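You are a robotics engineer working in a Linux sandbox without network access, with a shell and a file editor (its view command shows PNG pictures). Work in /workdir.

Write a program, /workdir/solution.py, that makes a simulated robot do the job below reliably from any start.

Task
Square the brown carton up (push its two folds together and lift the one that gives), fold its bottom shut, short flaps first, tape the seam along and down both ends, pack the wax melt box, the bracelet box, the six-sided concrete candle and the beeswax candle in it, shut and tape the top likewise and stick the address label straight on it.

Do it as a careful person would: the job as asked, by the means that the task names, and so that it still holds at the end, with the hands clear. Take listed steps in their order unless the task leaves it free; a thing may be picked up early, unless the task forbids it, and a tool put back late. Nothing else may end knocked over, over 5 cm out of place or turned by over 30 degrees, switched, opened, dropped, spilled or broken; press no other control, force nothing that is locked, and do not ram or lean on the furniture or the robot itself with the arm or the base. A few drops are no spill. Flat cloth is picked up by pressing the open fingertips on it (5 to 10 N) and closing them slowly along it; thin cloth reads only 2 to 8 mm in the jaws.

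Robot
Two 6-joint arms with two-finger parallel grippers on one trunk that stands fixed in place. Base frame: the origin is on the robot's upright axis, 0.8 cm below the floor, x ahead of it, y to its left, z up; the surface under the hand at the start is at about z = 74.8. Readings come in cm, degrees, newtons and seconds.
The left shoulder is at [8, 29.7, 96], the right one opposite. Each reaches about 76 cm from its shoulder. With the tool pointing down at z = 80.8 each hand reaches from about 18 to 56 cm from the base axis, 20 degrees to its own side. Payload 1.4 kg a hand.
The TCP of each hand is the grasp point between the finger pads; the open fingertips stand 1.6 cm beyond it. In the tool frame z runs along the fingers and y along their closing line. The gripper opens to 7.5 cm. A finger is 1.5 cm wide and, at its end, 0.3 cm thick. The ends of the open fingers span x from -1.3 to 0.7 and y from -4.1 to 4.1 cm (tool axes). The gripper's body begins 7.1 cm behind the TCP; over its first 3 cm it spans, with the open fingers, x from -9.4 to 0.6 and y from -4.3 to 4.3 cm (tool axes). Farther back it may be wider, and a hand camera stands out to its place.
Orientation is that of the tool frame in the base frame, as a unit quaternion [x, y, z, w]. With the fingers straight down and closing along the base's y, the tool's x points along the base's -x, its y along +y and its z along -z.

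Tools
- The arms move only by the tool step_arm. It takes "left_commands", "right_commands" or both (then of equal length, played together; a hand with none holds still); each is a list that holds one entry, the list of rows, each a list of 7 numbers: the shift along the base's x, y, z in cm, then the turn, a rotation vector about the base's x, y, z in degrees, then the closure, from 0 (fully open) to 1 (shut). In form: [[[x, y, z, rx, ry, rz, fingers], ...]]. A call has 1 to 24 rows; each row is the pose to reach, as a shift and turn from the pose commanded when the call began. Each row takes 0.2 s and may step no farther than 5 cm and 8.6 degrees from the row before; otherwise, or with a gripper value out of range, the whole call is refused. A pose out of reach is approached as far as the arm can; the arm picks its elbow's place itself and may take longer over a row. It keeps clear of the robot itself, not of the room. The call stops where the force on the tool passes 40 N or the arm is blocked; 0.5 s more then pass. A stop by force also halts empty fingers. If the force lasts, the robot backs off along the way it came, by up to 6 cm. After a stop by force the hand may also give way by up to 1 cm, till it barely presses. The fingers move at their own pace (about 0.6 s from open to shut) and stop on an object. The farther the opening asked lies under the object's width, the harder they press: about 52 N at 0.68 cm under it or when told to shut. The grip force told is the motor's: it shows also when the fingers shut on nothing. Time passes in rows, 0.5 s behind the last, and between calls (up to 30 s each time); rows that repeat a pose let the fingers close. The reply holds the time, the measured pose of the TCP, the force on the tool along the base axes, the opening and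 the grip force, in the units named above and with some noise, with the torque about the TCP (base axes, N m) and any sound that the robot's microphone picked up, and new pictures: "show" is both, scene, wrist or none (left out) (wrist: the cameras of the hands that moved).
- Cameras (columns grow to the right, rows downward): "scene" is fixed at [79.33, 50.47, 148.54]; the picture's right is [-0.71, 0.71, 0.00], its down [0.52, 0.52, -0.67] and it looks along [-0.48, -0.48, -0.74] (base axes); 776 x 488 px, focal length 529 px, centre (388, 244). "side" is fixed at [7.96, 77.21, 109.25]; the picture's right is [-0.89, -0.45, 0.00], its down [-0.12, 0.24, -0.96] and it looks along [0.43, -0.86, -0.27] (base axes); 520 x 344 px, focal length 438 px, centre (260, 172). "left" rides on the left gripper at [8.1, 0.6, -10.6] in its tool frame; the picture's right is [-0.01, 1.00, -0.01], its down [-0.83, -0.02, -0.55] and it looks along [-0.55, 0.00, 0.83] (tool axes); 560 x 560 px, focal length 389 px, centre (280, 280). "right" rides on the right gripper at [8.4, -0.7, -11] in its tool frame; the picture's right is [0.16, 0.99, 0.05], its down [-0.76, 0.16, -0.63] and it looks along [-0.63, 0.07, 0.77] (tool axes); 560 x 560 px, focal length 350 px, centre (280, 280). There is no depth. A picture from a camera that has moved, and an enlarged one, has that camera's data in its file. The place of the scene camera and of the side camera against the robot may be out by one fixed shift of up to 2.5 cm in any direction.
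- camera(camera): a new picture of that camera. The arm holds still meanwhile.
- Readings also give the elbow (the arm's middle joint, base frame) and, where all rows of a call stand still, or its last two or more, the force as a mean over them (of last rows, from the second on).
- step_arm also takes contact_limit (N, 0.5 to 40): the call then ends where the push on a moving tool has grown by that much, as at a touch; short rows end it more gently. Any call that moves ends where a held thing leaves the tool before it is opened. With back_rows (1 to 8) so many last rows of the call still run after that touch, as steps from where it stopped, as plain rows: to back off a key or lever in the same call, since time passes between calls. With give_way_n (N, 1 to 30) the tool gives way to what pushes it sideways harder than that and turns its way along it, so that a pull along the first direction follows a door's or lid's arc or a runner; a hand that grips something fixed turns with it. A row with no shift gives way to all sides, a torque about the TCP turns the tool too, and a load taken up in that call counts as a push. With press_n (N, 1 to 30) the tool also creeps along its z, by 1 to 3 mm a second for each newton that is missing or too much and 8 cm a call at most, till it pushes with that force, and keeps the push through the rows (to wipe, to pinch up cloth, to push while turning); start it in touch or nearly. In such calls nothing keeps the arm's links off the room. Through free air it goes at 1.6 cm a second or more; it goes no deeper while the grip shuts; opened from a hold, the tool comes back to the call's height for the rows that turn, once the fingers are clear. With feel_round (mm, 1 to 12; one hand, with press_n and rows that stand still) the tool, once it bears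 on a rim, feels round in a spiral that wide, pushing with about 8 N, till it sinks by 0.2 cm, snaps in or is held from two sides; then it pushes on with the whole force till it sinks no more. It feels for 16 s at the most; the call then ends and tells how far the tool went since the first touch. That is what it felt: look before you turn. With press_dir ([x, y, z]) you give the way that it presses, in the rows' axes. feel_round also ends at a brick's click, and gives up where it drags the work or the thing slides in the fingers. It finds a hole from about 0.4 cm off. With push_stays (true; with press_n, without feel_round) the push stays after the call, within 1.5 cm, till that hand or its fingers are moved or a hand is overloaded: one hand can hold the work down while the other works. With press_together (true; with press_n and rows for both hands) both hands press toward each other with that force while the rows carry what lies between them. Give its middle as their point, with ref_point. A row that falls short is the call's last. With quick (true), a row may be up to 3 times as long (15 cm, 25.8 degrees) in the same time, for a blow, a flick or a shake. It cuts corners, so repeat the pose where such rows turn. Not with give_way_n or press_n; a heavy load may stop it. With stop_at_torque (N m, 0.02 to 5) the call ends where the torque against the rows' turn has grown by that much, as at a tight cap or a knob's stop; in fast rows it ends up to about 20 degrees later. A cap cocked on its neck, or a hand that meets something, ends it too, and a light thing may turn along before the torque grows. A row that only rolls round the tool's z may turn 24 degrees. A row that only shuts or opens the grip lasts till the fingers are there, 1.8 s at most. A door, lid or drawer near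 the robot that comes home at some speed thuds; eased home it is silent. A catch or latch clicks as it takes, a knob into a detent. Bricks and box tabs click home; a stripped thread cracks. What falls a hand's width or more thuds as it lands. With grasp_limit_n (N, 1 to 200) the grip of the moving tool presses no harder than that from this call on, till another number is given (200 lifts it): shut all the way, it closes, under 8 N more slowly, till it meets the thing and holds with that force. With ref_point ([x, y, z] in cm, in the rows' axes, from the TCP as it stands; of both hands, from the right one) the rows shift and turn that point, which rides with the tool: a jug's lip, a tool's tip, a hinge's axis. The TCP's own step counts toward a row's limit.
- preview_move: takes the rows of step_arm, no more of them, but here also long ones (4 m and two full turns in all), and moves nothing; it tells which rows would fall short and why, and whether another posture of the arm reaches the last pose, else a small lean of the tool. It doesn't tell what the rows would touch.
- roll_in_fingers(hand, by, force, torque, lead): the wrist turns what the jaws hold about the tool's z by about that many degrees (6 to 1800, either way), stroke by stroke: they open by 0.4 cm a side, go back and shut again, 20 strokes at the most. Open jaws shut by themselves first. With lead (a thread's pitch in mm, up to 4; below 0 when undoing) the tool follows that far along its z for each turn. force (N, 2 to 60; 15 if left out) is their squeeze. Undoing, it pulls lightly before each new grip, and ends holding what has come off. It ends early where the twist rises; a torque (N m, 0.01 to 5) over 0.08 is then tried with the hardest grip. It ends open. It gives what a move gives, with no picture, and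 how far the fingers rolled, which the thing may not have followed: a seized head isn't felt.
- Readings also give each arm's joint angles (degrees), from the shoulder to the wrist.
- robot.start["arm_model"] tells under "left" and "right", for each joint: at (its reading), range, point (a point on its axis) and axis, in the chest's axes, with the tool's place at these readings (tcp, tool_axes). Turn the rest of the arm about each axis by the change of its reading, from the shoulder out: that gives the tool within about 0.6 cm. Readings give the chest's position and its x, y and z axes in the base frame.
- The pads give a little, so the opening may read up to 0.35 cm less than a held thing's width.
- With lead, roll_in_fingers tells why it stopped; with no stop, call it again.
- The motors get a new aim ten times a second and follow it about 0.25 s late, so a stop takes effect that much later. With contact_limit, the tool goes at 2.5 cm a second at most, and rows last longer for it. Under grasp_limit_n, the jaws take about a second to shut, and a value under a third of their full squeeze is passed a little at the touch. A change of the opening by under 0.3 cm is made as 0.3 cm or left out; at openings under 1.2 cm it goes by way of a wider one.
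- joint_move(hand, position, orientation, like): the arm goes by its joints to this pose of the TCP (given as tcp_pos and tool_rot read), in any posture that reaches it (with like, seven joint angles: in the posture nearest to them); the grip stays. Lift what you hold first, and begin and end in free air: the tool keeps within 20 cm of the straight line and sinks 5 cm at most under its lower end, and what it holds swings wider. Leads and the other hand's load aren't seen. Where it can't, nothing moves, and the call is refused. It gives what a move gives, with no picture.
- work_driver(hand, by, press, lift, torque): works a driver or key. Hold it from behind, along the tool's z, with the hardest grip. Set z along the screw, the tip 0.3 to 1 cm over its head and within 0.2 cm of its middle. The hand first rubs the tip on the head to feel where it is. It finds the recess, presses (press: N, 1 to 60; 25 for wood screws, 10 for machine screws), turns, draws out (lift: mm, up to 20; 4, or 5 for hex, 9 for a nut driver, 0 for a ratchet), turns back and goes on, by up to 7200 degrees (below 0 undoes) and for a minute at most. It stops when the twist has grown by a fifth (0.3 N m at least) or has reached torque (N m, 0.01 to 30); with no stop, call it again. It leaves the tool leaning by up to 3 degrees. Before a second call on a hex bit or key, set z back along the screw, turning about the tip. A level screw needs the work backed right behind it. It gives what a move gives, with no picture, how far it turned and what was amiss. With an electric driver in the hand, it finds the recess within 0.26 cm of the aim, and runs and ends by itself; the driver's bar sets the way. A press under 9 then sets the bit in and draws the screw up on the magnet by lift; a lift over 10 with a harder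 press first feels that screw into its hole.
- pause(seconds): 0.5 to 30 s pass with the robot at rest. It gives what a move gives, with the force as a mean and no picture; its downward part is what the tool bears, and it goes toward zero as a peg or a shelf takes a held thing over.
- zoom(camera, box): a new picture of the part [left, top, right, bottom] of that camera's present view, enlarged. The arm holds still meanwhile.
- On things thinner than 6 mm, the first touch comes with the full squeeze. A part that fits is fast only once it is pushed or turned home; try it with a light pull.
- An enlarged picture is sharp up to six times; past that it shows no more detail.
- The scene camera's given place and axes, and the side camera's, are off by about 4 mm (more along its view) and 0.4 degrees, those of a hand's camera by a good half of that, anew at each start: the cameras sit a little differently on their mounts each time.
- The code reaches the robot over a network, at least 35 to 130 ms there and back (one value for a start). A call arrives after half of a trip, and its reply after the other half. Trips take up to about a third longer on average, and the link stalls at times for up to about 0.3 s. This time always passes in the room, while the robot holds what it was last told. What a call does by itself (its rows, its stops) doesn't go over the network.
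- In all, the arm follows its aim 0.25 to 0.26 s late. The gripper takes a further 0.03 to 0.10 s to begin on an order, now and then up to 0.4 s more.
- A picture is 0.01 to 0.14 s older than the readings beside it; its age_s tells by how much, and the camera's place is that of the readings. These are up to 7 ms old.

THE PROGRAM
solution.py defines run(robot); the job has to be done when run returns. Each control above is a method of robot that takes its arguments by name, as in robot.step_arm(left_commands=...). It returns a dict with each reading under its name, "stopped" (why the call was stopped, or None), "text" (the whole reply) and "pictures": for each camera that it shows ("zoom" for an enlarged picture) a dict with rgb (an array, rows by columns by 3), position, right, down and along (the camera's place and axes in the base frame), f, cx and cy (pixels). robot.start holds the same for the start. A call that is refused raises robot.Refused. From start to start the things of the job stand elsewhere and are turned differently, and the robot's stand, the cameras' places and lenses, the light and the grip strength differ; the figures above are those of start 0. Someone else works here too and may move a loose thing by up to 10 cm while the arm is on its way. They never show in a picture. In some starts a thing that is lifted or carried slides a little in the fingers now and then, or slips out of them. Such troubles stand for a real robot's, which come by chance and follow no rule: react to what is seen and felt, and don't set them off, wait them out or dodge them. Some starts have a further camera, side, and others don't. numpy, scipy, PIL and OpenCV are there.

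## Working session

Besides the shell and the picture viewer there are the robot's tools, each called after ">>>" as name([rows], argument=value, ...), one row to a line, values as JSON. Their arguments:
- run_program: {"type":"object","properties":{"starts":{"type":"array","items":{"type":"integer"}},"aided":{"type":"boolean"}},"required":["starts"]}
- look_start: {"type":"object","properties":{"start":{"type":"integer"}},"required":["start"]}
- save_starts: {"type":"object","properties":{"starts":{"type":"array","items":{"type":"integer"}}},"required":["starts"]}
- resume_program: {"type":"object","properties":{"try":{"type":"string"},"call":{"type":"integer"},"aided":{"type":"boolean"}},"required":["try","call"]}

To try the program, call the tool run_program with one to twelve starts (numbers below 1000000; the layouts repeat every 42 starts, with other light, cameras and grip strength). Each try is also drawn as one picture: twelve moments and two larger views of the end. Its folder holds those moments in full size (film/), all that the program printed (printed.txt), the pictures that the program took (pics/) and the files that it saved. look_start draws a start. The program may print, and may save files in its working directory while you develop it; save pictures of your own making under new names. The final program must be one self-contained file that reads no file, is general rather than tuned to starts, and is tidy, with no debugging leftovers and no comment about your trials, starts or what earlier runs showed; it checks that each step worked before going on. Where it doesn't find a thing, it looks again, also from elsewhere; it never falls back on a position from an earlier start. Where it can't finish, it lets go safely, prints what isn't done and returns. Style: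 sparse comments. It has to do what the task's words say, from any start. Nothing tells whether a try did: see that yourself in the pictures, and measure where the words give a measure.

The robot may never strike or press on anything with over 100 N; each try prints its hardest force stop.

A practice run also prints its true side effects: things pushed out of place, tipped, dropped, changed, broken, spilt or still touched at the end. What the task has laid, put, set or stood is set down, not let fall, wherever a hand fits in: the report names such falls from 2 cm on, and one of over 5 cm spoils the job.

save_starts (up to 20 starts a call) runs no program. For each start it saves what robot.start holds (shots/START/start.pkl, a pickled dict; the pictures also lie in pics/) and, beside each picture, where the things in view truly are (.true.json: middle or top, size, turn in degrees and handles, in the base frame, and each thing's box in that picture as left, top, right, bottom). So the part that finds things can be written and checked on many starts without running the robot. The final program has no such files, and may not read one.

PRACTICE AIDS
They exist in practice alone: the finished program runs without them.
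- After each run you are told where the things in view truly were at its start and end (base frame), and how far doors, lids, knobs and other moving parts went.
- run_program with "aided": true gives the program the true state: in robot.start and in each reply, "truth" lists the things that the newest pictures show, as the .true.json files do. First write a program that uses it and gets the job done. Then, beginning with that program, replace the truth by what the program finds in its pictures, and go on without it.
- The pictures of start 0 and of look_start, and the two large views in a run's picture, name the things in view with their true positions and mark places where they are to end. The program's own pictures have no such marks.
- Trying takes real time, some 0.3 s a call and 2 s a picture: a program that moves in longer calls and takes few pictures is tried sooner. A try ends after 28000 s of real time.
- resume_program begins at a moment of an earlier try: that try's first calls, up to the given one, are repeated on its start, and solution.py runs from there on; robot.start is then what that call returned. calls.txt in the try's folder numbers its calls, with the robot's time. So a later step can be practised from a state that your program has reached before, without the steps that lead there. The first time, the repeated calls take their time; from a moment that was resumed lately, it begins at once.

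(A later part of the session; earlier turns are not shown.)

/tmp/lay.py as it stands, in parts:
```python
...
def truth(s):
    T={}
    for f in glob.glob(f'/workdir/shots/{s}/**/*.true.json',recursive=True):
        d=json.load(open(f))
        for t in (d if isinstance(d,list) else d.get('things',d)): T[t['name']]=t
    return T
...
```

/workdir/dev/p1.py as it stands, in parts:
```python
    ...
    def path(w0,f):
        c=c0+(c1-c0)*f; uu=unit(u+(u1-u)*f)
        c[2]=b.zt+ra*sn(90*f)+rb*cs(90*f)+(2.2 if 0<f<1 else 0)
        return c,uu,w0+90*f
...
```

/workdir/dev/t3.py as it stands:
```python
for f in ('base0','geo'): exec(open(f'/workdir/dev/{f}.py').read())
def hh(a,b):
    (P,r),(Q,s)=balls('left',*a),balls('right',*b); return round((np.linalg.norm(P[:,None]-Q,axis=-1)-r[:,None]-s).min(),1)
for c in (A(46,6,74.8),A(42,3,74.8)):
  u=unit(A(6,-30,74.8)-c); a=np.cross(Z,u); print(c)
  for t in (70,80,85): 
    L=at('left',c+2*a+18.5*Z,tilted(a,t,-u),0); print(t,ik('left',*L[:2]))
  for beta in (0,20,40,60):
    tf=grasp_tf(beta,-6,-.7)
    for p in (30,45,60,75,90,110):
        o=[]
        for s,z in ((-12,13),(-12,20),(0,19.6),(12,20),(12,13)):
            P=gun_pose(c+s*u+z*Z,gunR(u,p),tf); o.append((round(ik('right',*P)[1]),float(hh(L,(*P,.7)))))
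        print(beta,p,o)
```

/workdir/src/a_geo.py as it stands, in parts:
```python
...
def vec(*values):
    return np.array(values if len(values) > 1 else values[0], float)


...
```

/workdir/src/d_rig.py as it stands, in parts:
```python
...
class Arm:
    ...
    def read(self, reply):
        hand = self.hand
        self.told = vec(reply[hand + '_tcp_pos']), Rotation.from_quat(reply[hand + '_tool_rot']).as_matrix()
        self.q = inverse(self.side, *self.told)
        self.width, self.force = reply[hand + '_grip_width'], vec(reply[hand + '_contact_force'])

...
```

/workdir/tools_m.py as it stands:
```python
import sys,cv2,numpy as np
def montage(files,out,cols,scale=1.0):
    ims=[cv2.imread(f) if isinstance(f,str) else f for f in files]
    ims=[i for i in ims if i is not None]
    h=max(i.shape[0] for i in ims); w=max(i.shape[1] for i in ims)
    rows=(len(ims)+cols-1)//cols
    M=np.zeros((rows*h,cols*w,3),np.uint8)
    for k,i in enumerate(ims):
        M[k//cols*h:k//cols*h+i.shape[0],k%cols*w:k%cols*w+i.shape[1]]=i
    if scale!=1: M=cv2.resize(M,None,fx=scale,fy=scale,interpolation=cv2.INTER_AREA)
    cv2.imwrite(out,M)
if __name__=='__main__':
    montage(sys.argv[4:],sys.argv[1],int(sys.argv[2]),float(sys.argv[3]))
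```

```bash
cd /workdir && cat dev/p1.py dev/p2.py dev/p3.py
```

```text
def flat(b):
    C=b.truth['brown carton']; c=A(C['centre']); c[2]=b.zt
    u=A(cs(C['yaw']),sn(C['yaw']),0); return c,u,np.cross(Z,u)
def resync(b,hs=HS):
    for h in hs: b.call('joint_move',hand=h,position=list(b.cmd[h][0]),orientation=list(Rot.from_matrix(b.cmd[h][1]).as_quat()))
def drag(b,c1,u1):
  for it in range(3):
    c,u,a=flat(b)
    if np.linalg.norm(c-c1)<1.5 and u@u1>cs(3): break
    R={h:tilted(A(cs(25),-SG[h]*sn(25),0),10,Y) for h in HS}; s={'left':-4,'right':17}
    P=lambda h,c,u,z: c+u*s[h]+Z*z
    b.go(**{h:at(h,P(h,c,u,6),R[h],1) for h in HS})
    b.go(**{h:at(h,P(h,c,u,2),R[h],1) for h in HS},v=2,hold=1)
    b.go(**{h:(None,None,1) for h in HS},hold=7,press_n=4,press_dir=[0,0,-1])
    d={h:P(h,c1,u1,0)-P(h,c,u,0) for h in HS}
    b.go(**{h:at(h,P(h,c1,u1,2)+unit(d[h])*min(1.8,2*np.linalg.norm(d[h])),R[h],1) for h in HS},v=.6,hold=1,press_n=4,press_dir=[0,0,-1])
    b.go(**{h:at(h,P(h,c1,u1,7),R[h],1) for h in HS},v=2,hold=1); resync(b); box_state(b,'dragged')
def square(b):
    c,u,a=flat(b)
    RL=tilted(u,30,-u); RR=tilted(-u,25,-u)
    b.go(left=[at('left',c-u*12+5*Z,RL,1),at('left',c-u*12+1*Z,RL,1)],right=[at('right',c+u*27+5*Z,RR,1),at('right',c+u*27+1.5*Z,RR,1)])
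    servo(b,{'left':(c-u*11.3,RL,1),'right':(c+u*26.2+.7*Z,RR,1)})
    for F,lift in ((0,0),(4,0),(7,0),(7,1.5),(10,1.5),(13,1.5),(16,1.5),(19,1.5),(22,1.5),(25,1.5)):
        b.go(left=push('left',c-u*10.6+lift*.2*Z,RL,u*F,1),right=push('right',c+u*25.6+(lift+.7)*Z,RR,-u*F,1),v=.6,hold=2)
        if wall(b)>4: break
    box_state(b,f'gave {F}')
    def arc(th,F,RL=RL):
        d=u*cs(th)+Z*sn(th); g=unit(21*u+15*d)
        return push('left',c-u*10.6,RL,u*F,1),push('right',c+u*10.5+15*d+.2*Z,RR,-g*F,1)
    def run(L,v):
        L=[arc(*x) for x in L]; b.go(left=[x[0] for x in L],right=[x[1] for x in L],v=v,hold=2); box_state(b,'arc')
    run([(14,F*.7),(22,8),(35,5),(50,4),(65,3),(80,3),(90,3)],1)
    R2=tilted(u,58,-u)
    run([(90,3,R2),(105,3,R2),(120,3,R2),(134,3,R2)],1)
    run([(120,3,R2),(110,3,R2),(100,2,R2)],1)
    b.go(right=(b.cmd['right'][0]+Z*3+u*1,None,None),v=.5,hold=2); box_state(b,'off')
    b.go(left=(b.cmd['left'][0]-u*4+Z*2,None,None),right=(b.cmd['right'][0]+Z*2+u*10,None,None),v=2,hold=2); box_state(b,'free')
def turn(b,c0,c1,u,u1=None,tall0=False,eps=35,F=6,g=.35):
    u1=u if u1 is None else u1
    P=lambda h,c,u,d=0: c-SG[h]*u*(10.85+d)
    ra,rb=(7.85,12.85) if tall0 else (12.85,7.85)
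    def path(w0,f):
        c=c0+(c1-c0)*f; uu=unit(u+(u1-u)*f)
        c[2]=b.zt+ra*sn(90*f)+rb*cs(90*f)+(2.2 if 0<f<1 else 0)
        return c,uu,w0+90*f
    fs=(0,.01,.15,.3,.45,.6,.75,.88,.99,1)
    def margin(w0):
        return min(ik(h,*loaded(h,P(h,c,uu,d),sideR(h,uu,w,eps),SG[h]*uu*F*(d==0)))[1] for c,uu,w in (path(w0,f) for f in fs) for h in HS for d in (0,3))
    w0=max(range(0,50,3),key=margin); print('w0',w0,margin(w0))
    c0,_,_=path(w0,0); c1,_,_=path(w0,1)
    b.go(**{h:[at(h,P(h,c0,u,6)+Z*7,sideR(h,u,w0+15,eps),g),at(h,P(h,c0,u,4),sideR(h,u,w0,eps),g)] for h in HS})
    b.go(**{h:at(h,P(h,c0,u,1),sideR(h,u,w0,eps),g) for h in HS},v=1.5,hold=1); box_state(b,'near')
    hold=lambda h,f:(lambda c,uu,w:push(h,P(h,c,uu),sideR(h,uu,w,eps),SG[h]*uu*F,g))(*path(w0,f))
    b.go(**{h:hold(h,0) for h in HS},v=.5,hold=2); box_state(b,'held')
    print('gap',(tip(b,'right')-tip(b,'left'))@u)
    for ff in (fs[1:5],fs[5:]):
        b.go(**{h:[hold(h,f) for f in ff] for h in HS},v=1.2,w=5,hold=2); box_state(b,'turned')
    b.go(**{h:at(h,P(h,c1,u1,.7),sideR(h,u1,w0+90,eps),g) for h in HS},v=.5,hold=2)
    b.go(**{h:[at(h,P(h,c1,u1,3),sideR(h,u1,w0+90,eps),g),at(h,P(h,c1,u1,8)+Z*6,sideR(h,u1,60,eps),g)] for h in HS},v=2,hold=2); box_state(b,'off')
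def axR(h,u,roll,w=60,eps=22):
    R=sideR(h,u,w,eps); return rot(R[:,2],-SG[h]*roll)@R
def flap_pose(H,u,psi,g,gam=40,d=5.0,back=0):
    a=np.cross(Z,u); e=-a*cs(psi)+Z*sn(psi)
    z=-e*cs(gam)-u*sn(gam); x=u*cs(gam)-e*sn(gam); R=np.column_stack([x,np.cross(z,x),z])
    return (*chk('right',H+d*e-back*z,R),g)
def stand(b,c1,u1,psi0=25):
    c,u,a=flat(b); th=wall(b); a1=np.cross(Z,u1)
    H=c-5.35*a+15*cs(th)*u+(15*sn(th)+.5)*Z
    b.go(right=[flap_pose(H,u,psi0+20,0,back=8),flap_pose(H-2*Z,u,psi0+5,0,back=5)])
    b.go(right=flap_pose(H-1*Z,u,psi0,0),v=1.5,hold=1)
    b.go(right=(None,None,.7),grasp_limit_n=20); box_state(b,'in')
    b.go(right=flap_pose(H+1*Z,u,psi0-5,.7)); b.go(right=(None,None,1)); box_state(b,'shut'); b.rep('shut',['right'])
    H1=c1+7.7*a1+18.2*Z
    b.go(right=[flap_pose(H+8*Z,u,psi0+5,1),flap_pose(H+11*Z,u,50,1),flap_pose(H1+6*Z-3*a1,u1,70,1),flap_pose(H1+3*Z,u1,90,1)],v=2,w=5,hold=2); box_state(b,'air'); b.rep('air',['right'])
    b.go(right=flap_pose(H1-2*Z,u1,90,1),v=.4,contact_limit=9); box_state(b,'down'); b.rep('down',['right'])
    b.go(right=(None,None,.4)); b.go(right=flap_pose(H1,u1,85,.4,back=6),hold=1); box_state(b,'stands')
def upright(b):
    C=b.truth['brown carton']; u=A(cs(C['yaw']),sn(C['yaw']),0); a=np.cross(Z,u); th=wall(b)
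    c=A(C['centre'])+7.7*(a*sn(th)+u*cs(th)); c[2]=b.zt; return c,u,a
def fold_short(b,rim,top=140,wait=10):
    c,u,a=upright(b); R={h:frame(-Z+a*.3+SG[h]*u*.36,Y) for h in HS}
    def P(h,f,F,rho):
        n=SG[h]*u; m=n*cs(f)-Z*sn(f)
        return push(h,c-10.5*n-1.5*a+rim*Z+rho*(n*sn(f)+Z*cs(f))-.5*m+.4*R[h][:,0],R[h],F*m,1)
    b.go(**{h:[at(h,c-SG[h]*u*17-4*a+Z*(rim+9),frame(-Z+a*.5+SG[h]*u*.4,Y),1),P(h,-30,0,6)] for h in HS},hold=1)
    for L in ([(0,0,5.5),(20,2,5.5),(45,4,5.3)],[(70,5,5),(90,6,4.5)],[(105,6,4.3),(120,7,4.2)],[(top,7,4.2)]):
        b.go(**{h:[P(h,*x) for x in L] for h in HS},v=.7,hold=2); box_state(b,L[-1][0])
    b.rep(); both(b,'a',c+Z*rim,22)
    b.call('pause',seconds=wait); box_state(b,'held')
    b.go(**{h:[P(h,110,3,4.2),P(h,80,0,4.5),P(h,30,0,7)] for h in HS},v=1,hold=2); box_state(b,'free')
def move_box(b,c1,u1,rim):
    c,u,a=upright(b); H=c+7.7*a+rim*Z; H1=c1+7.7*np.cross(Z,u1)+rim*Z
    b.go(right=[flap_pose(H+7*Z,u,80,.2),flap_pose(H,u,90,.2)],hold=1)
    b.go(right=(None,None,1),grasp_limit_n=20); b.rep('shut',['right'])
    b.go(right=[flap_pose(H+1.5*Z,u,90,1),flap_pose(H1+1.5*Z,u1,90,1),flap_pose(H1,u1,90,1)],v=1.5,w=5,hold=2)
    b.go(right=(None,None,.3)); b.go(right=flap_pose(H1+7*Z,u1,90,.3),hold=1); box_state(b,'moved')
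def jm(b,h,*poses,**k):
    L=[]; q0=ik(h,*b.cmd[h][:2])[0]
    for p,R,g in poses:
        q1=ik(h,p,R)[0]; n=int(np.abs(q1-q0).max()/6)+1
        L+=[(*fk(h,q0+(q1-q0)*i/n),g) for i in range(1,n)]+[(p,R,g)]; q0=q1
    return b.go(**{h:L},v=4.5,w=8.4,**k)
TF=grasp_tf(43,-6,-.7)
def take_gun(b):
    Gt=b.truth['red tape gun']; g=A(Gt['centre']); G0=rot(Z,Gt['yaw'])
    p,R=chk('right',*gun_pose(g+G0@ROLLER,G0,TF))
    jm(b,'right',(p+Z*18,R,.3),(p+Z*7,R,.3),grasp_limit_n=200)
    servo(b,{'right':(p+1.6*R[:,2],R,.3)},v=1.5)
    b.go(right=(None,None,1)); b.rep('shut',['right'])
    b.go(right=(b.cmd['right'][0]+Z*14,None,None),v=1.5,hold=2); b.rep('up',['right'])
def fold_long(b,rim,sl=1.5,sr=4.5,part=0):
    c,u,a=upright(b); RR=frame(-Z-.9*a-.75*u,-a); H=c+7.7*a+rim*Z
    L=lambda s,z,F=0,t=75,sl=sl,g=1:push('left',c+(s-7.6)*a+(rim+z)*Z+sl*u,tilted(a,t,-u),-F*Z,g)
    P=lambda s,z,F=0:push('right',c-(s-7.6)*a+u*sr+(rim+z)*Z,RR,-F*Z,1)
    if part<1:
        jm(b,'left',L(-5,9,0,60),L(-3.5,5,0,65))
        b.go(left=[L(0,5,0,70),L(3,4.5),L(7,3.5),L(7,.6,3),L(6.5,.6,8)],v=1,hold=8); box_state(b,'near')
        b.go(left=[L(5,3),L(0,5,0,70),L(-3,3,0,65,g=.1),L(-3,-1,0,65,sr-1,.1),L(-.6,-1.3,0,65,sr-1,.1)],v=1.5,hold=1)
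        b.go(right=(None,None,.3)); b.go(right=flap_pose(H+7*Z,u,90,.3,gam=45),hold=1); box_state(b,'out')
    c,u,a=upright(b)
    jm(b,'right',P(-3,10),P(-3,5.5))
    b.go(right=[P(0,5.5),P(8,4.8)],v=.9,hold=1); box_state(b,'45')
    b.go(right=[P(7.5,2.5,2),P(6,.6,7)],v=.7,hold=2); box_state(b,'far'); b.rep(); c,u,a=upright(b)
    b.go(right=P(4.7,.6,9),v=.7)
    b.go(left=[L(-3,0,0,62,sr-1,.1),L(-2,7,0,60),L(7,7.5,0,70)],v=2); box_state(b,'above'); c,u,a=upright(b)
    b.go(left=[L(9,4),L(9.6,.6,3),L(9.6,.6,12)],v=.8,hold=2); box_state(b,'press')
    b.go(right=[P(4.7,.6),P(4,4),P(0,10)],v=1.5,hold=2); box_state(b,'held'); b.rep(); both(b,'b',c+Z*rim,22)
def gun_cmd(P,G,F=np.zeros(3),W=5.0):
    p,R=gun_pose(P,G,TF); q,m=ik('right',p,R); J=fk('right',q,True)
    com=A(P)+G@(A(2,0,0)-ROLLER)
    tau=J.T@np.r_[F+W*Z,(np.cross(A(P)-p,F)+np.cross(com-p,W*Z))/100]
    return (*chk('right',*fk('right',q+np.degrees(tau/KP))),1)
def gstate(b,tag,c,u,rim,pic=True):
    P,G=roller(b,TF); a=np.cross(Z,u); d=P-c
    if pic: both(b,tag,P,13)
    g=b.truth['red tape gun']; hv=A(g['handles'][0])-g['centre']; p=191-np.degrees(np.arctan2(hv[2],-np.hypot(*hv[:2])))
    Gt=gunR(-A(cs(g['yaw']),sn(g['yaw']),0),p); dt=A(g['centre'])+Gt@ROLLER-c
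    print(tag,'read',A(d@u,d@a,d[2]-rim).round(1),round(-np.degrees(np.arcsin(G[2,0]))),'true',A(dt@u,dt@a,dt[2]-rim).round(1),round(p),g['yaw'],g['tilt'],"box",round((upright(b)[0]-c)@u,1),round((upright(b)[0]-c)@a,1),b.truth["brown carton"]["yaw"],"F",(A(u,a,Z)@b.last["right_contact_force"]).round())
def put_gun(b,g,yaw):
    G0=rot(Z,yaw); P=A(g)+G0@ROLLER
    jm(b,'right',gun_cmd(P+Z*20,G0,W=4),gun_cmd(P+Z*3,G0,W=4))
    b.go(right=[gun_cmd(P+.3*Z,G0,W=4),gun_cmd(P,G0,W=0)],v=.6,hold=2); b.go(right=(None,None,.3))
    b.go(right=(b.cmd['right'][0]+Z*12,None,None))
def lookR(eye,P):
    z=unit(A(P)-eye); y=unit(np.cross(Z,z)); R=rot(y,33.5)@frame(z,y); return eye-R@A(8.2,0,-10.8),R,0
```

```bash
cd /workdir && grep -n -A12 "^def tilted\|^def sideR\|^def grasp_tf\|^def gunR\|^def gun_pose\|^def push\|^def at(" dev/base0.py | head -90; for f in e16 e17 e18 e19 e21; do echo "#### $f"; cat dev/$f.py; done; for r in 047 046; do echo "### $r"; sed -n '/^def run/,$p' runs/${r}*/solution.py; done
```

```text
166:def gunR(d,p):
167-    gx=-A(d)*cs(p)-Z*sn(p); gy=-A(d)*sn(p)+Z*cs(p); return np.column_stack([gx,gy,np.cross(gx,gy)])
168-ROLLER=A(14.15,-5.05,0)
169:def grasp_tf(beta,xg,h=0):
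170-    Rg=frame(A(sn(beta),0,-cs(beta)),Y); pg=A(xg,-1.7,h)
171-    return Rg,pg
172:def gun_pose(P,G,tf):
173-    Rg,pg=tf; return A(P)+G@(pg-ROLLER),G@Rg
174-def chk(h,p,R,tag=''):
175-    q,m=ik(h,p,R)
176-    if m<2: print('IK!',tag,h,q.round(),round(m))
177-    return p,R
178-def both(b,name,P,half=18):
179-    for cam in ('scene','side'): b.zoom_at(cam,P,half,name+cam[1])
180-def roller(b,tf):
181-    Rg,pg=tf; G=b.R('right')@Rg.T; return b.pos('right')+G@(ROLLER-pg),G
182-def extra(r):
183-    for k,v in r.items():
184-        if k not in('pictures','truth','text','stopped','time_s') and not k.startswith(('left','right','chest')): print('  ++',k,v)
--
190:def tilted(d,t,y): return frame(-Z*cs(t)+A(d)*sn(t),y)
191:def push(h,t,R,F,g): 
192-    p,R2=loaded(h,A(t),R,A(F)); return (*chk(h,p,R2),g)
193:def at(h,t,R,g): return (*chk(h,pl(A(t),R),R),g)
194:def sideR(h,u,w,eps):
195-    s=SG[h]; a=np.cross(Z,u); wv=a*cs(w)-Z*sn(w)
196-    return frame(s*u*cs(eps)+wv*sn(eps),s*np.cross(u,wv))
#### e16
def run(robot):
    b=resume(robot,'046',129); b.zt=74.8
    c,u,a=upright(b)
    def swing(tag):
        T=b.truth; v=None
        for n,k in (('right wall',1),('left wall',-1)):
            if 'brown carton '+n in b.last_names: v=A(T['brown carton '+n]['axis'])
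        print(b.n,tag,T['brown carton']['centre'],T['brown carton']['yaw'],T['brown carton']['tilt'],'axis',v, None if v is None else round(np.degrees(np.arctan2(v@u,v[2]))),tip(b,'left').round(1),tip(b,'right').round(1))
    def Rs(h,u):
        a=np.cross(Z,u)
        z=unit(a-.3*Z) if h=='left' else unit(-a-.25*Z-u*np.tan(np.arctan2(-u[1],-u[0])-.07))
        best=max(range(-180,180,10),key=lambda r:(lambda R:min(ik(h,pl(c-SG[h]*8*a+9*Z,R),R)[1],20)+10*min(-R[2,0],.4)-10*max(-R[2,0]-.6,0))(rot(z,r)@frame(z,u)))
        return rot(z,best)@frame(z,u)
    u1=-A(cs(12),sn(12),0); R0={h:Rs(h,u) for h in HS}; R1={h:Rs(h,u1) for h in HS}
    for h in HS:
        z0,z1=R0[h][:,2],R1[h][:,2]; R1[h]=rot(np.cross(z0,z1),np.degrees(np.arccos(z0@z1)))@R0[h]
    def P(h,u,R,s,z,o,F):
        a=np.cross(Z,u); return push(h,c+s*u+z*Z-SG[h]*a*(7.9+o),R[h],SG[h]*a*F,1)
    def go(tag,*L,v=.8):
        r=b.go(**{h:[P(h,*x) for x in L] for h in HS},v=v,hold=3); b.last_names=[t['name'] for t in r['truth']]; swing(tag)
    for h in HS: jm(b,h,at(h,c-SG[h]*a*17+6*u+24*Z,thr(45,-SG[h]*40,0),1),P(h,u,R0,2.5,14,4,0))
    b.pic('scene')
    go('near',(u,R0,2.5,8.3,2,0),v=1.5); go('hold',(u,R0,2.5,8.3,0,0),(u,R0,2.5,8.3,0,7),v=.4); b.rep()
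    go('yaw',(u1,R1,2.5,8.3,0,7)); b.rep()
    for z in (10,12,15,19): go(z,(u1,R1,2.5,z,0,7))
    both(b,'a',c+Z*15,28)
    for s,z in ((2.5,16.5),(8,15),(8,12),(6,10)): go(z,(u1,R1,s,z,0,7))
    both(b,'b',c+Z*15,28)
#### e17
def run(robot):
    b=resume(robot,'049',140); b.zt=74.8
    c=A(44.4,-.6,74.8); u=-A(cs(32),sn(32),0); a=np.cross(Z,u)
    def swing(tag):
        T=b.truth; v=None
        for n,k in (('right wall',1),('left wall',-1)):
            if 'brown carton '+n in b.last_names: v=A(T['brown carton '+n]['axis'])
        print(b.n,tag,T['brown carton']['centre'],T['brown carton']['yaw'],T['brown carton']['tilt'],'axis',v, None if v is None else round(np.degrees(np.arctan2(v@u,v[2]))),tip(b,'left').round(1),tip(b,'right').round(1))
    def Rs(h,u):
        a=np.cross(Z,u)
        z=unit(a-.3*Z) if h=='left' else unit(-a-.25*Z-u*np.tan(np.arctan2(-u[1],-u[0])-.07))
        best=max(range(-180,180,10),key=lambda r:(lambda R:min(ik(h,pl(c-SG[h]*8*a+9*Z,R),R)[1],20)+10*min(-R[2,0],.4)-10*max(-R[2,0]-.6,0))(rot(z,r)@frame(z,u)))
        return rot(z,best)@frame(z,u)
    u1=-A(cs(12),sn(12),0); R0={h:Rs(h,u) for h in HS}; R1={h:Rs(h,u1) for h in HS}
    for h in HS:
        z0,z1=R0[h][:,2],R1[h][:,2]; R1[h]=rot(np.cross(z0,z1),np.degrees(np.arccos(z0@z1)))@R0[h]
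    def P(h,u,R,s,z,o,F):
        a=np.cross(Z,u); return push(h,c+s*u+z*Z-SG[h]*a*(7.9+o),R[h],SG[h]*a*F,1)
    def go(tag,*L,v=.8):
        r=b.go(**{h:[P(h,*x) for x in L] for h in HS},v=v,hold=3); b.last_names=[t['name'] for t in r['truth']]; swing(tag)
    for s,z in ((8,18.5),(4,16.5),(0,14.5),(-1,12),(-1.5,9.9)): go(z,(u1,R1,s,z,0,7))
    go('off',(u1,R1,-1.5,9.9,0,0),(u1,R1,-1.5,10,3,0),(u1,R1,0,18,5,0))
    both(b,'b',c+Z*15,28)
    jm(b,'right',(A(33,-40,97),thr(15,-15,0),0),hold=2); b.pic('right','r')
    b.zoom_at('scene',A(43.3,-48.4,81),11,'l'); b.zoom_at('side',A(43.3,-48.4,81),11,'m'); print(b.truth['address label'])
#### e18
def run(robot):
    b=resume(robot,'046',129); b.zt=74.8
    b.rep('start')
    L=A(43.3,-48.4,82.3); d=A(cs(-15),sn(-15),0); n=np.cross(Z,d)
    def pose(L,d,back,g,lean=12,dz=0):
        n=np.cross(Z,d); e=rot(Z,35)@d; z=e*cs(lean)-Z*sn(lean)
        return (*chk('right',L-d*5.6-n*2.6-back*e+dz*Z,frame(z,Z)),g)
    def lab(tag,P):
        both(b,tag,P,13); t=b.truth['address label']; print(b.n,tag,t['centre'],t['yaw'],t['tilt'],t['foot_top_z']); b.rep(tag,['right'])
    jm(b,'right',pose(L,d,3,.75,30,12),pose(L,d,3.5,.75,14,2))
    p,R,g=pose(L,d,3.5,.75); servo(b,{'right':(p+1.6*R[:,2],R,g)}); lab('a',L-4*d)
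    p,R,g=pose(L,d,0,.75); servo(b,{'right':(p+1.6*R[:,2],R,g)},v=1); lab('b',L-4*d); b.pic('right','r1')
    b.go(right=(None,None,1),grasp_limit_n=20); lab('c',L-4*d)
    b.go(right=pose(L,d,1,1,dz=2),v=.5,hold=2); lab('d',L-4*d)
    b.go(right=pose(L,d,3,1,dz=8),v=1,hold=2); lab('e',L-4*d+5*Z); b.pic('right','r2')
#### e19
def run(robot):
    b=resume(robot,'052',162); b.zt=74.8
    d=A(cs(32),sn(32),0); n=np.cross(Z,d); L=A(44.3,-.7,93.2)-3*n
    def pose(back,g,lean=12,dz=0):
        e=rot(Z,35)@d; z=e*cs(12)-Z*sn(12); R=rot(n,lean-12)@rot(d,7)@frame(z,Z)
        return (*chk('right',L-d*5.6-n*2.0-back*d+dz*Z,R),g)
    def lab(tag,P=L):
        both(b,tag,P,13); t=b.truth['address label']; print(b.n,tag,(A(d,n,Z)@(t['centre']-L)).round(1),t['yaw']+90,t['tilt'],t['foot_top_z']); b.rep(tag)
    RL=thr(35,-38,-38)
    P=lambda s,z,F=0,t=0: push('left',L+s*d+z*Z+t*n,RL,-F*Z,1)
    jm(b,'left',P(3,5)); b.go(left=[P(3,1),P(3,0),P(3,0,8)],v=.7,hold=2); lab('a')
    b.go(left=[P(3,2),P(0,2),P(0,0),P(0,0,12)],right=[pose(-.3,.85,18,2.5)]*4,v=.7,hold=2); lab('b')
    b.go(right=pose(1.5,.85,18,2.2),v=.6,hold=3); lab('c')
    b.go(right=pose(4,.85,18,2.2),v=.6,hold=3); lab('d')
    b.go(right=pose(8,.85,28,4),v=1,hold=3); lab('e')
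    b.go(left=[P(0,2),P(-4,2),P(-4,0),P(-4,0,10)],v=.7,hold=2)
    b.go(left=[P(-4,2),P(-4,6,0,10)],v=1.5,hold=2); lab('f')
#### e21
def upright(b):
    C=b.truth['brown carton inside']; c=A(C['top']); c[2]=b.zt
    u=A(cs(C['yaw']),sn(C['yaw']),0); u*=-np.sign(u@A(1,1,0)); return c,u,np.cross(Z,u)
def run(robot):
    b=resume(robot,'050',146); b.zt=74.8; rim=11
    b.pic('scene'); print(b.truth['brown carton inside']); box_state(b)
    c,u,a=upright(b)
    b.go(left=(b.cmd['left'][0]+Z*8+Y*8,None,None)); jm(b,'right',flap_pose(c+7.7*a+(rim+9)*Z,u,80,.2))
    move_box(b,A(41,-1,b.zt),-Y,rim); b.go(right=(b.cmd['right'][0]+Z*3,None,1)); b.pic('scene')
    c,u,a=upright(b); print(c,u)
    def P(h,f,F,rho,k=.36,side=1):
        R=frame(-Z+a*.3+SG[h]*u*k,Y); n=SG[h]*u; m=side*(n*cs(f)-Z*sn(f))
        return push(h,c-10.5*n-1.5*a+(rim-.35)*Z+rho*(n*sn(f)+Z*cs(f))-.5*m+.4*R[:,0],R,F*m,1)
    for h in HS: jm(b,h,P(h,12,0,10,0,-1))
    for L in ([(15,0,5.5),(0,0,5.5)],[(-20,2,5.5),(-45,4,5.3)],[(-70,5,5),(-95,6,4.5)],[(-110,7,4.3)]):
        b.go(**{h:[P(h,*x,0,-1) for x in L] for h in HS},v=.7,hold=2); box_state(b,L[-1][0])
    both(b,'a',c+Z*rim,22)
    b.go(**{h:[P(h,-80,0,4.5,0,-1),P(h,-40,0,6,0,-1),P(h,-30,0,10,0,-1),P(h,-65,0,11.5),P(h,-85,0,10)] for h in HS},v=1.5,hold=2); box_state(b,'spread')
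    b.call('pause',seconds=30); box_state(b,'later'); both(b,'b',c+Z*rim,22); c,u,a=upright(b)
    for L in ([(-75,0,8.5,.7),(-60,1,6.5,.7)],[(-40,2,5.5,.6)],[(0,3,5.5),(20,3,5.5),(45,4,5.3)],[(70,5,5),(90,6,4.5)],[(108,7,4.3)]):
        b.go(**{h:[P(h,*x) for x in L] for h in HS},v=.7,hold=2); box_state(b,L[-1][0])
    for T in (1,1,1,2,4):
        for k in range(T): b.call('pause',seconds=20)
        box_state(b,f'held {T}'); b.go(**{h:[P(h,90,2,4.3),P(h,55,0,4.5)] for h in HS},v=.7,hold=4); box_state(b,'free')
        b.go(**{h:[P(h,90,5,4.3),P(h,108,6,4.3)] for h in HS},v=.7)
    b.go(**{h:[P(h,90,2,4.3),P(h,55,0,4.5)] for h in HS},v=.7,hold=4); b.call('pause',seconds=30); box_state(b,'later')
### 047
def run(robot):
    b=resume(robot,'040',94); b.zt=74.8; rim=18.4
    c,u,a=upright(b)
    L=lambda s,z,F=0,t=75,sl=1.5,g=1:push('left',c+(s-7.6)*a+(rim+z)*Z+sl*u,tilted(a,t,-u),-F*Z,g)
    b.go(left=L(9.6,.4,18),v=.5,hold=2); box_state(b); c,u,a=upright(b)
    G=lambda s,z,p,Fs=0,Fz=0,yw=0:gun_cmd(c+s*u+(rim+z+.3)*Z,rot(Z,yw)@gunR(u,p),Fs*u-Fz*Z,4)
    def st(tag,*L,pic=False,**k):
        r=b.go(right=[G(*x) for x in L],v=.5,w=3,hold=2,**k); gstate(b,tag,c,u,rim,pic)
    st('t0',(-13.3,2.5,42),(-13.3,-1,46,0,0,-8),(-13,-3.3,57,0,0,-8))
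    st('t1',(-12.1,-3.3,57,7,0,-8),pic=True)
    st('t2',(-12.1,-2,57,7,-2,-8))
    st('t3',(-12,-.3,52,7,-2,-5))
    st('t4',(-11.7,.8,48,5,-1,-2))
    st('t5',(-10.5,1.3,45,1,6),(-6,1.3,45,1,7),pic=True)
### 046
def run(robot):
    b=resume(robot,'042',104); b.zt=74.8; rim=18.4
    c,u,a=upright(b)
    G=lambda s,z,p,Fs=0,Fz=0:gun_cmd(c+s*u+(rim+z+.3)*Z,gunR(u,p),Fs*u-Fz*Z,4)
    L=lambda s,z,F=0,t=75,sl=1.5,g=1:push('left',c+(s-7.6)*a+(rim+z)*Z+sl*u,tilted(a,t,-u),-F*Z,g)
    def st(tag,*L,pic=False,**k):
        r=b.go(right=[G(*x) for x in L],v=.4,w=3,hold=3,**k); gstate(b,tag,c,u,rim,pic)
    st('t0',(9.5,1.3,25,0,6))
    b.go(left=[L(2,1.5,0,60,-1),L(2,1.5,0,25,1),L(2,.2,18,25,1)],v=1,hold=1); box_state(b,'left')
    st('t1',(10.7,1.3,25,0,5))
    st('t2',(12.4,.9,25,0,1))
    st('t3',(12.2,-.3,25,0,0))
    st('t4',(11.8,-.6,25,-6,1))
    st('t5',(11.8,-2,25,-8,2))
    st('t6',(11.8,-5,25,-8,3),pic=True)
    st('t7',(11.8,-5,40,-8,2))
    st('t8',(11.8,-5,50,-7,2))
    st('t9',(12.2,-5,58,-6,2))
    st('ta',(12.8,-5,66,-5,2),pic=True)
    st('tb',(15,-5,55))
    st('tc',(18,2,48))
    put_gun(b,[40.4,-32.9,77.7],29); box_state(b)
    b.go(left=(b.cmd['left'][0]+Z*6-a*9,None,None))
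    p,R,g=lookR(A(19,-17,95),c+10*u+12*Z); jm(b,'right',(*chk('right',p,R),g),hold=2)
    b.pic('right','r'); both(b,'s',c+Z*12,20)
```

View /workdir/start0/pics/000_scene.png

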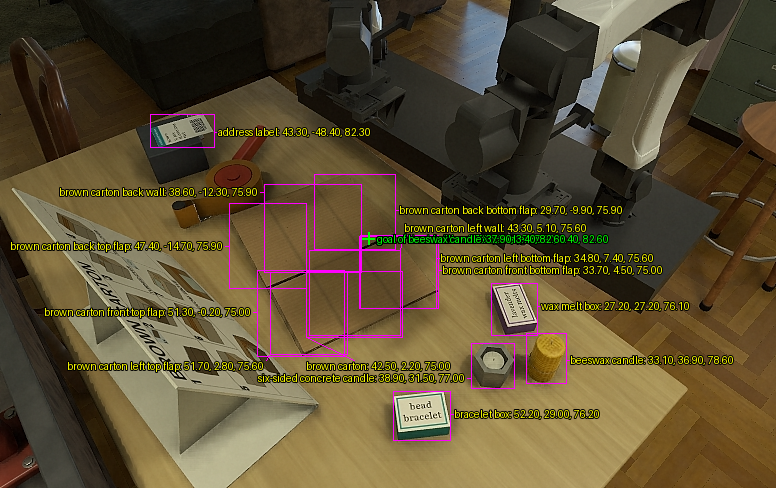

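```bash
cd /workdir && python3 /tmp/lay.py; grep -n -A6 "^def thr" dev/base0.py; cat /tmp/t3.py | wc -l; ls runs/057_start2; head -c 1500 runs/057_start2/log.txt
```

```text
20
calls.txt
ck_1_42_63.00_27.32.pkl
film
film.png
log.txt
pics
printed.txt
rec.pkl
solution.py
start.pkl
0 0s == 0 survey
1 3s   stand_by<survey:705 R[ 27.7 -42.  100.9] F[3 0 3] w7.51 m8  C[47.5, 6.8, 74.3] y-91 t0 w-/- B-,-0,-,0 T-,-,-,- 
2 6s   look<survey:758 L[38.9 15.8 95.2] F[-6  2 -2] w7.51 m10  C[47.5, 6.8, 74.3] y-91 t0 w2/178 B0,-0,0,0 T0,-,0,- 
4 10s   look<survey:758 L[34.  -0.1 95.9] F[-1  2  2] w7.51 m24  C[47.5, 6.8, 74.3] y-91 t0 w2/178 B0,-0,0,0 T-,-,0,0 
6 12s   look<survey:758 L[34.3  4.9 92. ] F[ 5 -3  1] w7.51 m8  C[47.5, 6.8, 74.3] y-91 t0 w2/178 B0,-0,0,0 T0,-,0,- 
9 20s   look<survey:758 L[33.6  2.4 92.2] F[-1  4  0] w7.51 m11  C[47.5, 6.8, 74.3] y-91 t0 w2/178 B0,-0,0,0 T0,-,0,- 
11 22s   look<survey:758 L[31.8 -3.5 93.5] F[-1  9  1] w7.51 m9  C[47.5, 6.8, 74.3] y-91 t0 w2/178 B0,-0,0,0 T-,-0,-,0 
13 26s   look<survey:758 L[48.1 13.1 89. ] F[-2  0 -2] w7.51 m6  C[47.5, 6.8, 74.3] y-91 t0 w2/178 B0,-,0,0 T0,-,0,0 
15 28s   look<survey:758 L[45.5 34.9 97.5] F[8 1 2] w7.51 m13  C[47.5, 6.8, 74.3] y-91 t0 w2/- B0,-0,0,0 T0,-,0,- 
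17 30s   look<survey:758 L[32.7 55.5 98.2] F[ 0 -1 -1] w7.51 m10  C[47.5, 6.8, 74.3] y-91 t0 w-/- B-,-0,-,0 T-,-,-,- 
19 34s   stand_by<survey:705 L[ 27.9  41.8 100.9] F[3 3 3] w7.51 m11  C[47.5, 6.8, 74.3] y-91 t0 w-/- B0,-0,-,0 T-,-,-,- 
20 36s   look<survey:758 R[ 29.5 -11.4  97.2] F[-4 -2 -3] w7.51 m23  C[47.5, 6.8, 74.3] y-91 t0 w2/178 B0,-0,0,0 T-,-0,-,0 
22 41s   look<survey:758 R[ 36.6 -13.1  92.1] F[4 2 2] w7.51 m19  C[47.5, 6.8, 74.3] y-91 t0 w2/178 B0,-0,0,0 T-,-0,-,0 
24 43s   look<survey:758 R[ 49.9 -10.3  89.3] F[-9 -
```

View /workdir/view/a.png

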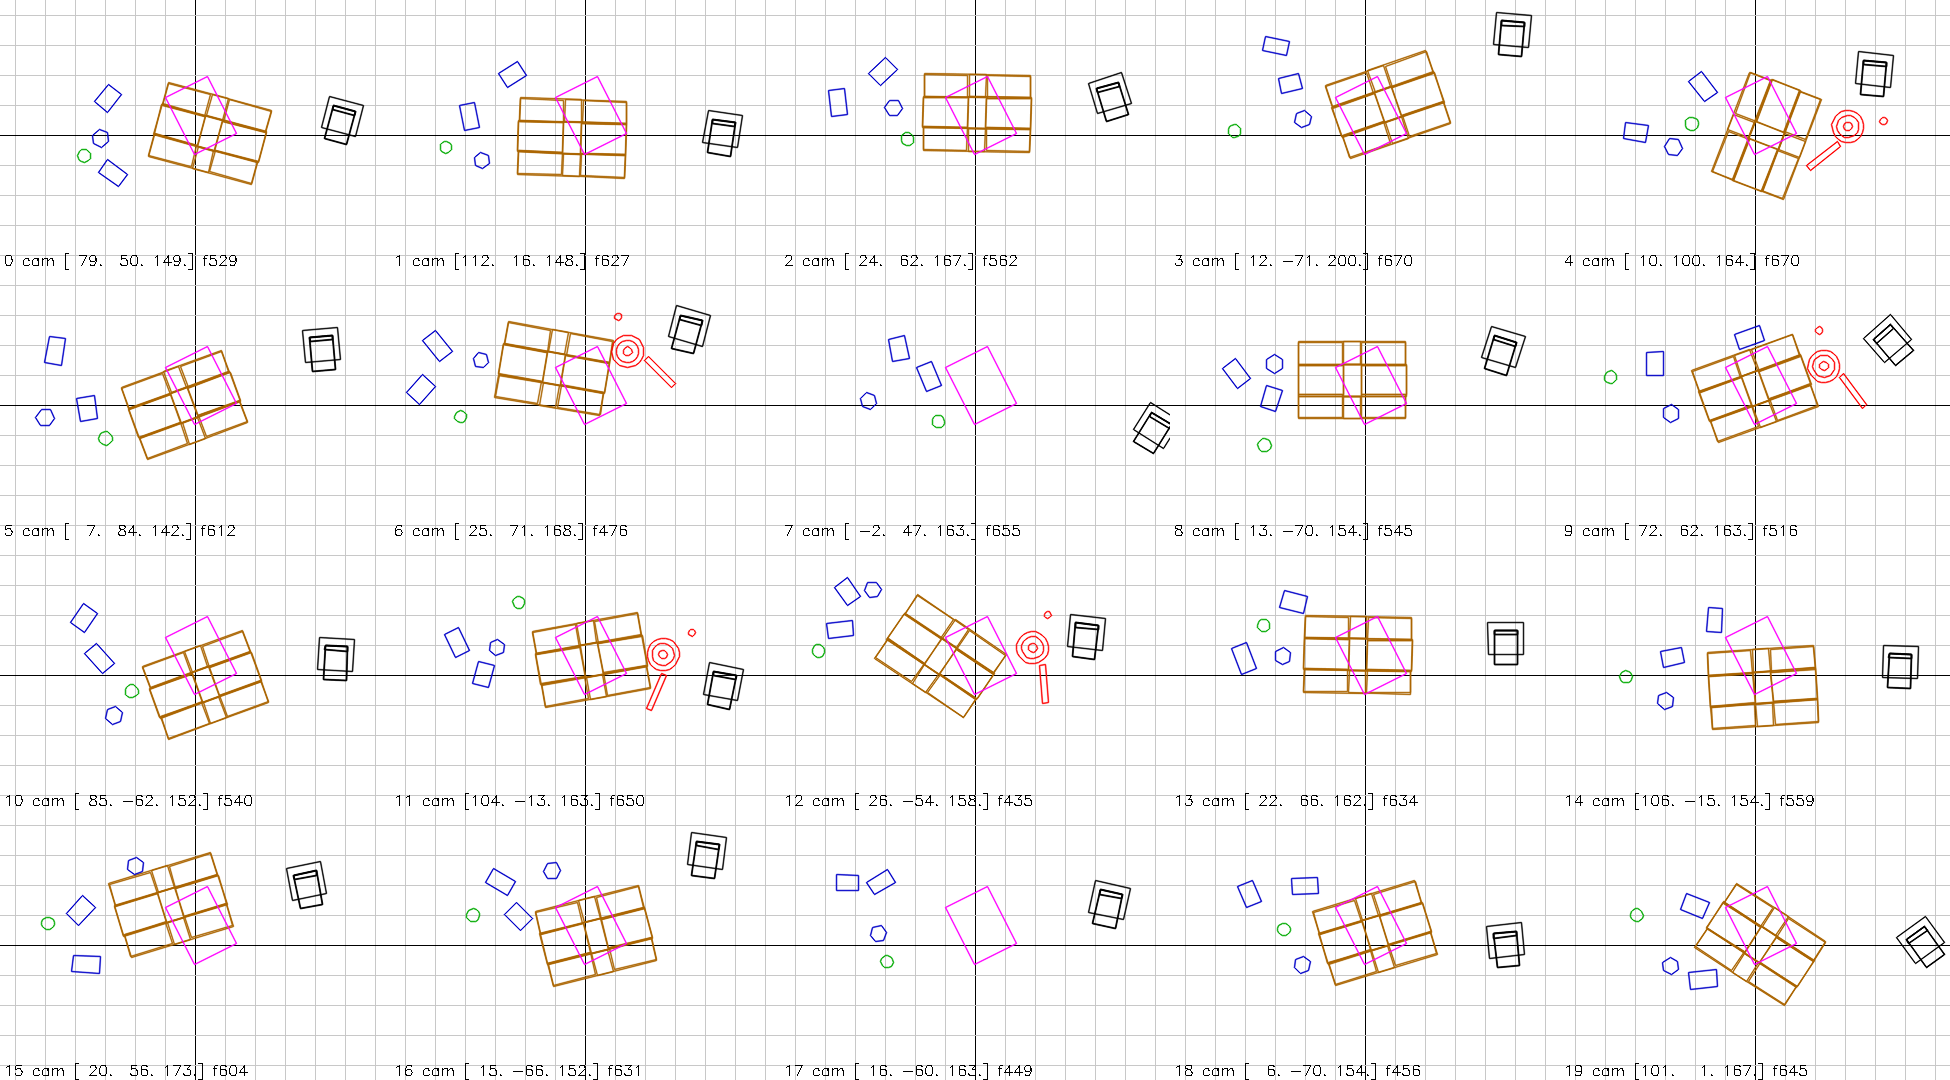

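```bash
cd /workdir && cat > /tmp/sz.py <<'E'
__name__='x'
exec(open('/tmp/lay.py').read())
for n in ('wax melt box','bracelet box','six-sided concrete candle','beeswax candle'):
    S=vec([truth(s)[n]['size'] for s in range(20) if n in truth(s)]); k=(S/S.mean(0)); print(n,S.mean(0),(k/k.mean(1,keepdims=True)).std(0).round(3),k.mean(1).min(),k.mean(1).max())
print(truth(15)['six-sided concrete candle'],truth(15)['brown carton'],truth(15)['beeswax candle'])
print({k for s in range(20) for k in truth(s) if 'carton' not in k})
E
python3 /tmp/sz.py; (python3 /tmp/t3.py 2 3 4 6 7 > /tmp/o1 & python3 /tmp/t3.py 9 12 15 16 19 > /tmp/o2; wait); grep -h "##\|table\|gun" /tmp/o1 /tmp/o2 | cut -c1-150; grep -A6 "## 15" /tmp/o2; python3 -c "
import cv2,sys
sys.path.insert(0,'/workdir')
from tools_m import montage
montage([cv2.imread(f'/tmp/im_{s}_13.png') for s in (9,15,3)],'/workdir/view/a.png',3,1)"
```

```text
wax melt box [8.62 5.27 2.64] [0.   0.01 0.01] 0.9386304676998516 1.063297107699385
bracelet box [7.61 5.58 3.04] [0.   0.   0.01] 0.9286685639445563 1.0581522975925657
six-sided concrete candle [5.   5.77 4.31] [0.01 0.01 0.01] 0.9279831541924853 1.0816702119531778
beeswax candle [4.21 4.21 7.6 ] [0. 0. 0.] 0.9299200482617196 1.0733222750954547
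{'name': 'six-sided concrete candle', 'centre': [66.4, 19.9, 76.1], 'size': [5.0, 5.8, 4.3], 'yaw': -38.0, 'tilt': 0, 'foot_top_z': [74.0, 78.3]} {'name': 'brown carton', 'centre': [51.1, 15.2, 74.1], 'size': [21.0, 10.6, 0.4], 'yaw': -73.0, 'tilt': 0, 'foot_top_z': [74.0, 74.3], 'box': [57, 316, 93, 348]} {'name': 'beeswax candle', 'centre': [47.2, 49.0, 77.8], 'size': [4.2, 4.2, 7.6], 'yaw': 78.0, 'tilt': 0, 'foot_top_z': [74.0, 81.6], 'box': [237, 314, 271, 377]}
{'beeswax candle', 'wax melt box', 'address label', 'red tape gun', 'bracelet box', 'six-sided concrete candle'}
## 2
table 0.3 1.7 0:0.78[33. -2.] 1:0.52[35. 25.] 2:0.33[29. -7.] [ 33.3  -2.4  73.8  -2.6  69.6 119.6]
gun 1.6 2.1 0:0.70* 1:0.48[ 62. -30.] 2:0.46[ 61. -22.] [ 57.9 -27.6  76.7  13.2   0.    0. ]
## 3
table 0.4 1.3 2:0.74[32. -9.] 1:0.59[32.  3.] 0:0.53[33. 13.] [ 32.1  -9.4  75.1  -1.4  69.6 119.2]
gun 1.6 2.1 0:0.67* 2:0.50* 1:0.47[ 56. -37.] [ 52.6 -31.1  78.  -50.7   0.    0. ]
## 4
table 0.3 1.2 0:0.63[20. -4.] 1:0.63[20. -4.] 2:0.46[37. -6.] [ 19.7  -4.5  73.5  -2.6  70.1 120.1]
gun 1.9 2.4 0:0.71* 2:0.52[ 40. -34.] 1:0.52[ 43. -35.] [ 39.5 -28.7  76.4 -52.1   0.    0. ]
## 6
table 0.3 1.2 0:0.76[32.  4.] 1:0.76[32.  4.] 2:0.21[40.  9.] [ 32.    4.2  74.3   4.9  69.5 119.5]
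gun 1.9 2.5 0:0.72* 1:0.50[ 58. -18.] 2:0.44[ 55. -11.] [ 55.6 -17.5  77.2  44.7   0.    0. ]
## 7
table 0.4 1.4 0:0.58[ 19. -13.] 2:0.40[ 19. -18.] 1:0.27[22. 17.] [ 19.3 -12.9  73.4  -6.7  69.4 119.2]
gun 1.9 2.4 0:0.69* 1:0.51[ 47. -44.] 2:0.48[ 45. -43.] [ 43.7 -40.   76.3 -12.8   0.    0. ]
## 9
table 0.4 2.2 0:0.81[27. -5.] 1:0.60[25. 14.] 2:0.32[30. -3.] [ 27.1  -4.9  74.6   5.6  69.5 119.4]
gun 1.9 2.4 0:0.72* 1:0.50[ 53. -27.] 2:0.47[ 50. -20.] [ 50.  -26.1  77.5  36.6   0.    0. ]
## 12
table 0.4 1.5 0:0.75[27.  6.] 2:0.73[28.  7.] 1:0.50[15.  7.] [ 27.4   5.9  73.7  -6.8  69.  119.7]
gun 1.9 2.4 0:0.72* 1:0.50[ 49. -23.] 2:0.46[ 46. -17.] [ 45.4 -20.7  76.6   4.6   0.    0. ]
## 15
table 0.3 1.2 0:0.77[33.  4.] 2:0.47[31.  3.] 1:0.40[18.  2.] [ 32.8   3.6  73.8   3.8  69.6 119.2]
gun 1.5 2.0 0:0.71* 1:0.49[ 68. -22.] 2:0.45[ 65. -21.] [ 63.7 -19.1  76.7  -7.    0.    0. ]
## 16
table 0.4 1.2 0:0.75[ 26. -11.] 2:0.72[ 25. -10.] 1:0.54[25.  5.] [ 25.5 -11.   74.6   0.9  69.2 119.6]
gun 1.7 2.2 0:0.70* 1:0.49[ 48. -34.] 2:0.48[ 47. -27.] [ 44.  -29.3  77.5 -28.7   0.    0. ]
## 19
table 0.4 1.5 0:0.82[ 21. -11.] 1:0.49[ 26. -11.] 2:0.27[ 17. -14.] [ 21.3 -10.7  73.6  -1.1  69.3 119.5]
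gun 1.6 2.1 0:0.73* 2:0.52[ 54. -36.] 1:0.48[ 52. -28.] [ 49.6 -33.1  76.5   2.8   0.    0. ]
## 15
table 0.3 1.2 0:0.77[33.  4.] 2:0.47[31.  3.] 1:0.40[18.  2.] [ 32.8   3.6  73.8   3.8  69.6 119.2]
gun 1.5 2.0 0:0.71* 1:0.49[ 68. -22.] 2:0.45[ 65. -21.] [ 63.7 -19.1  76.7  -7.    0.    0. ]
feeder 0.7 1.0 0:0.71* 2:0.30[ 60. -39.] 1:0.29* [ 58.7 -38.   81.4  10.3]
box 0.8 1.4 1:0.73* 0:0.71* 4:0.57* 5:0.50[33. 34.] 3:0.46[43. 11.] [34.2 36.4 73.8 86.1  9.   5.5  2.7]
hex 0.3 0.9 1:0.62* 0:0.62* 3:0.32[48. 49.] 2:0.31[35. 38.] 4:0.26[50. 52.] [66.8 19.7 73.8 -7.7  5.   5.   4.3]
bees 0.2 0.8 0:0.70* 2:0.31[66. 20.] 3:0.28[28. 49.] 1:0.27[35. 34.] 4:0.26[49. 38.] [47.7 48.9 73.8  0.   4.2  4.1  7.4]
```

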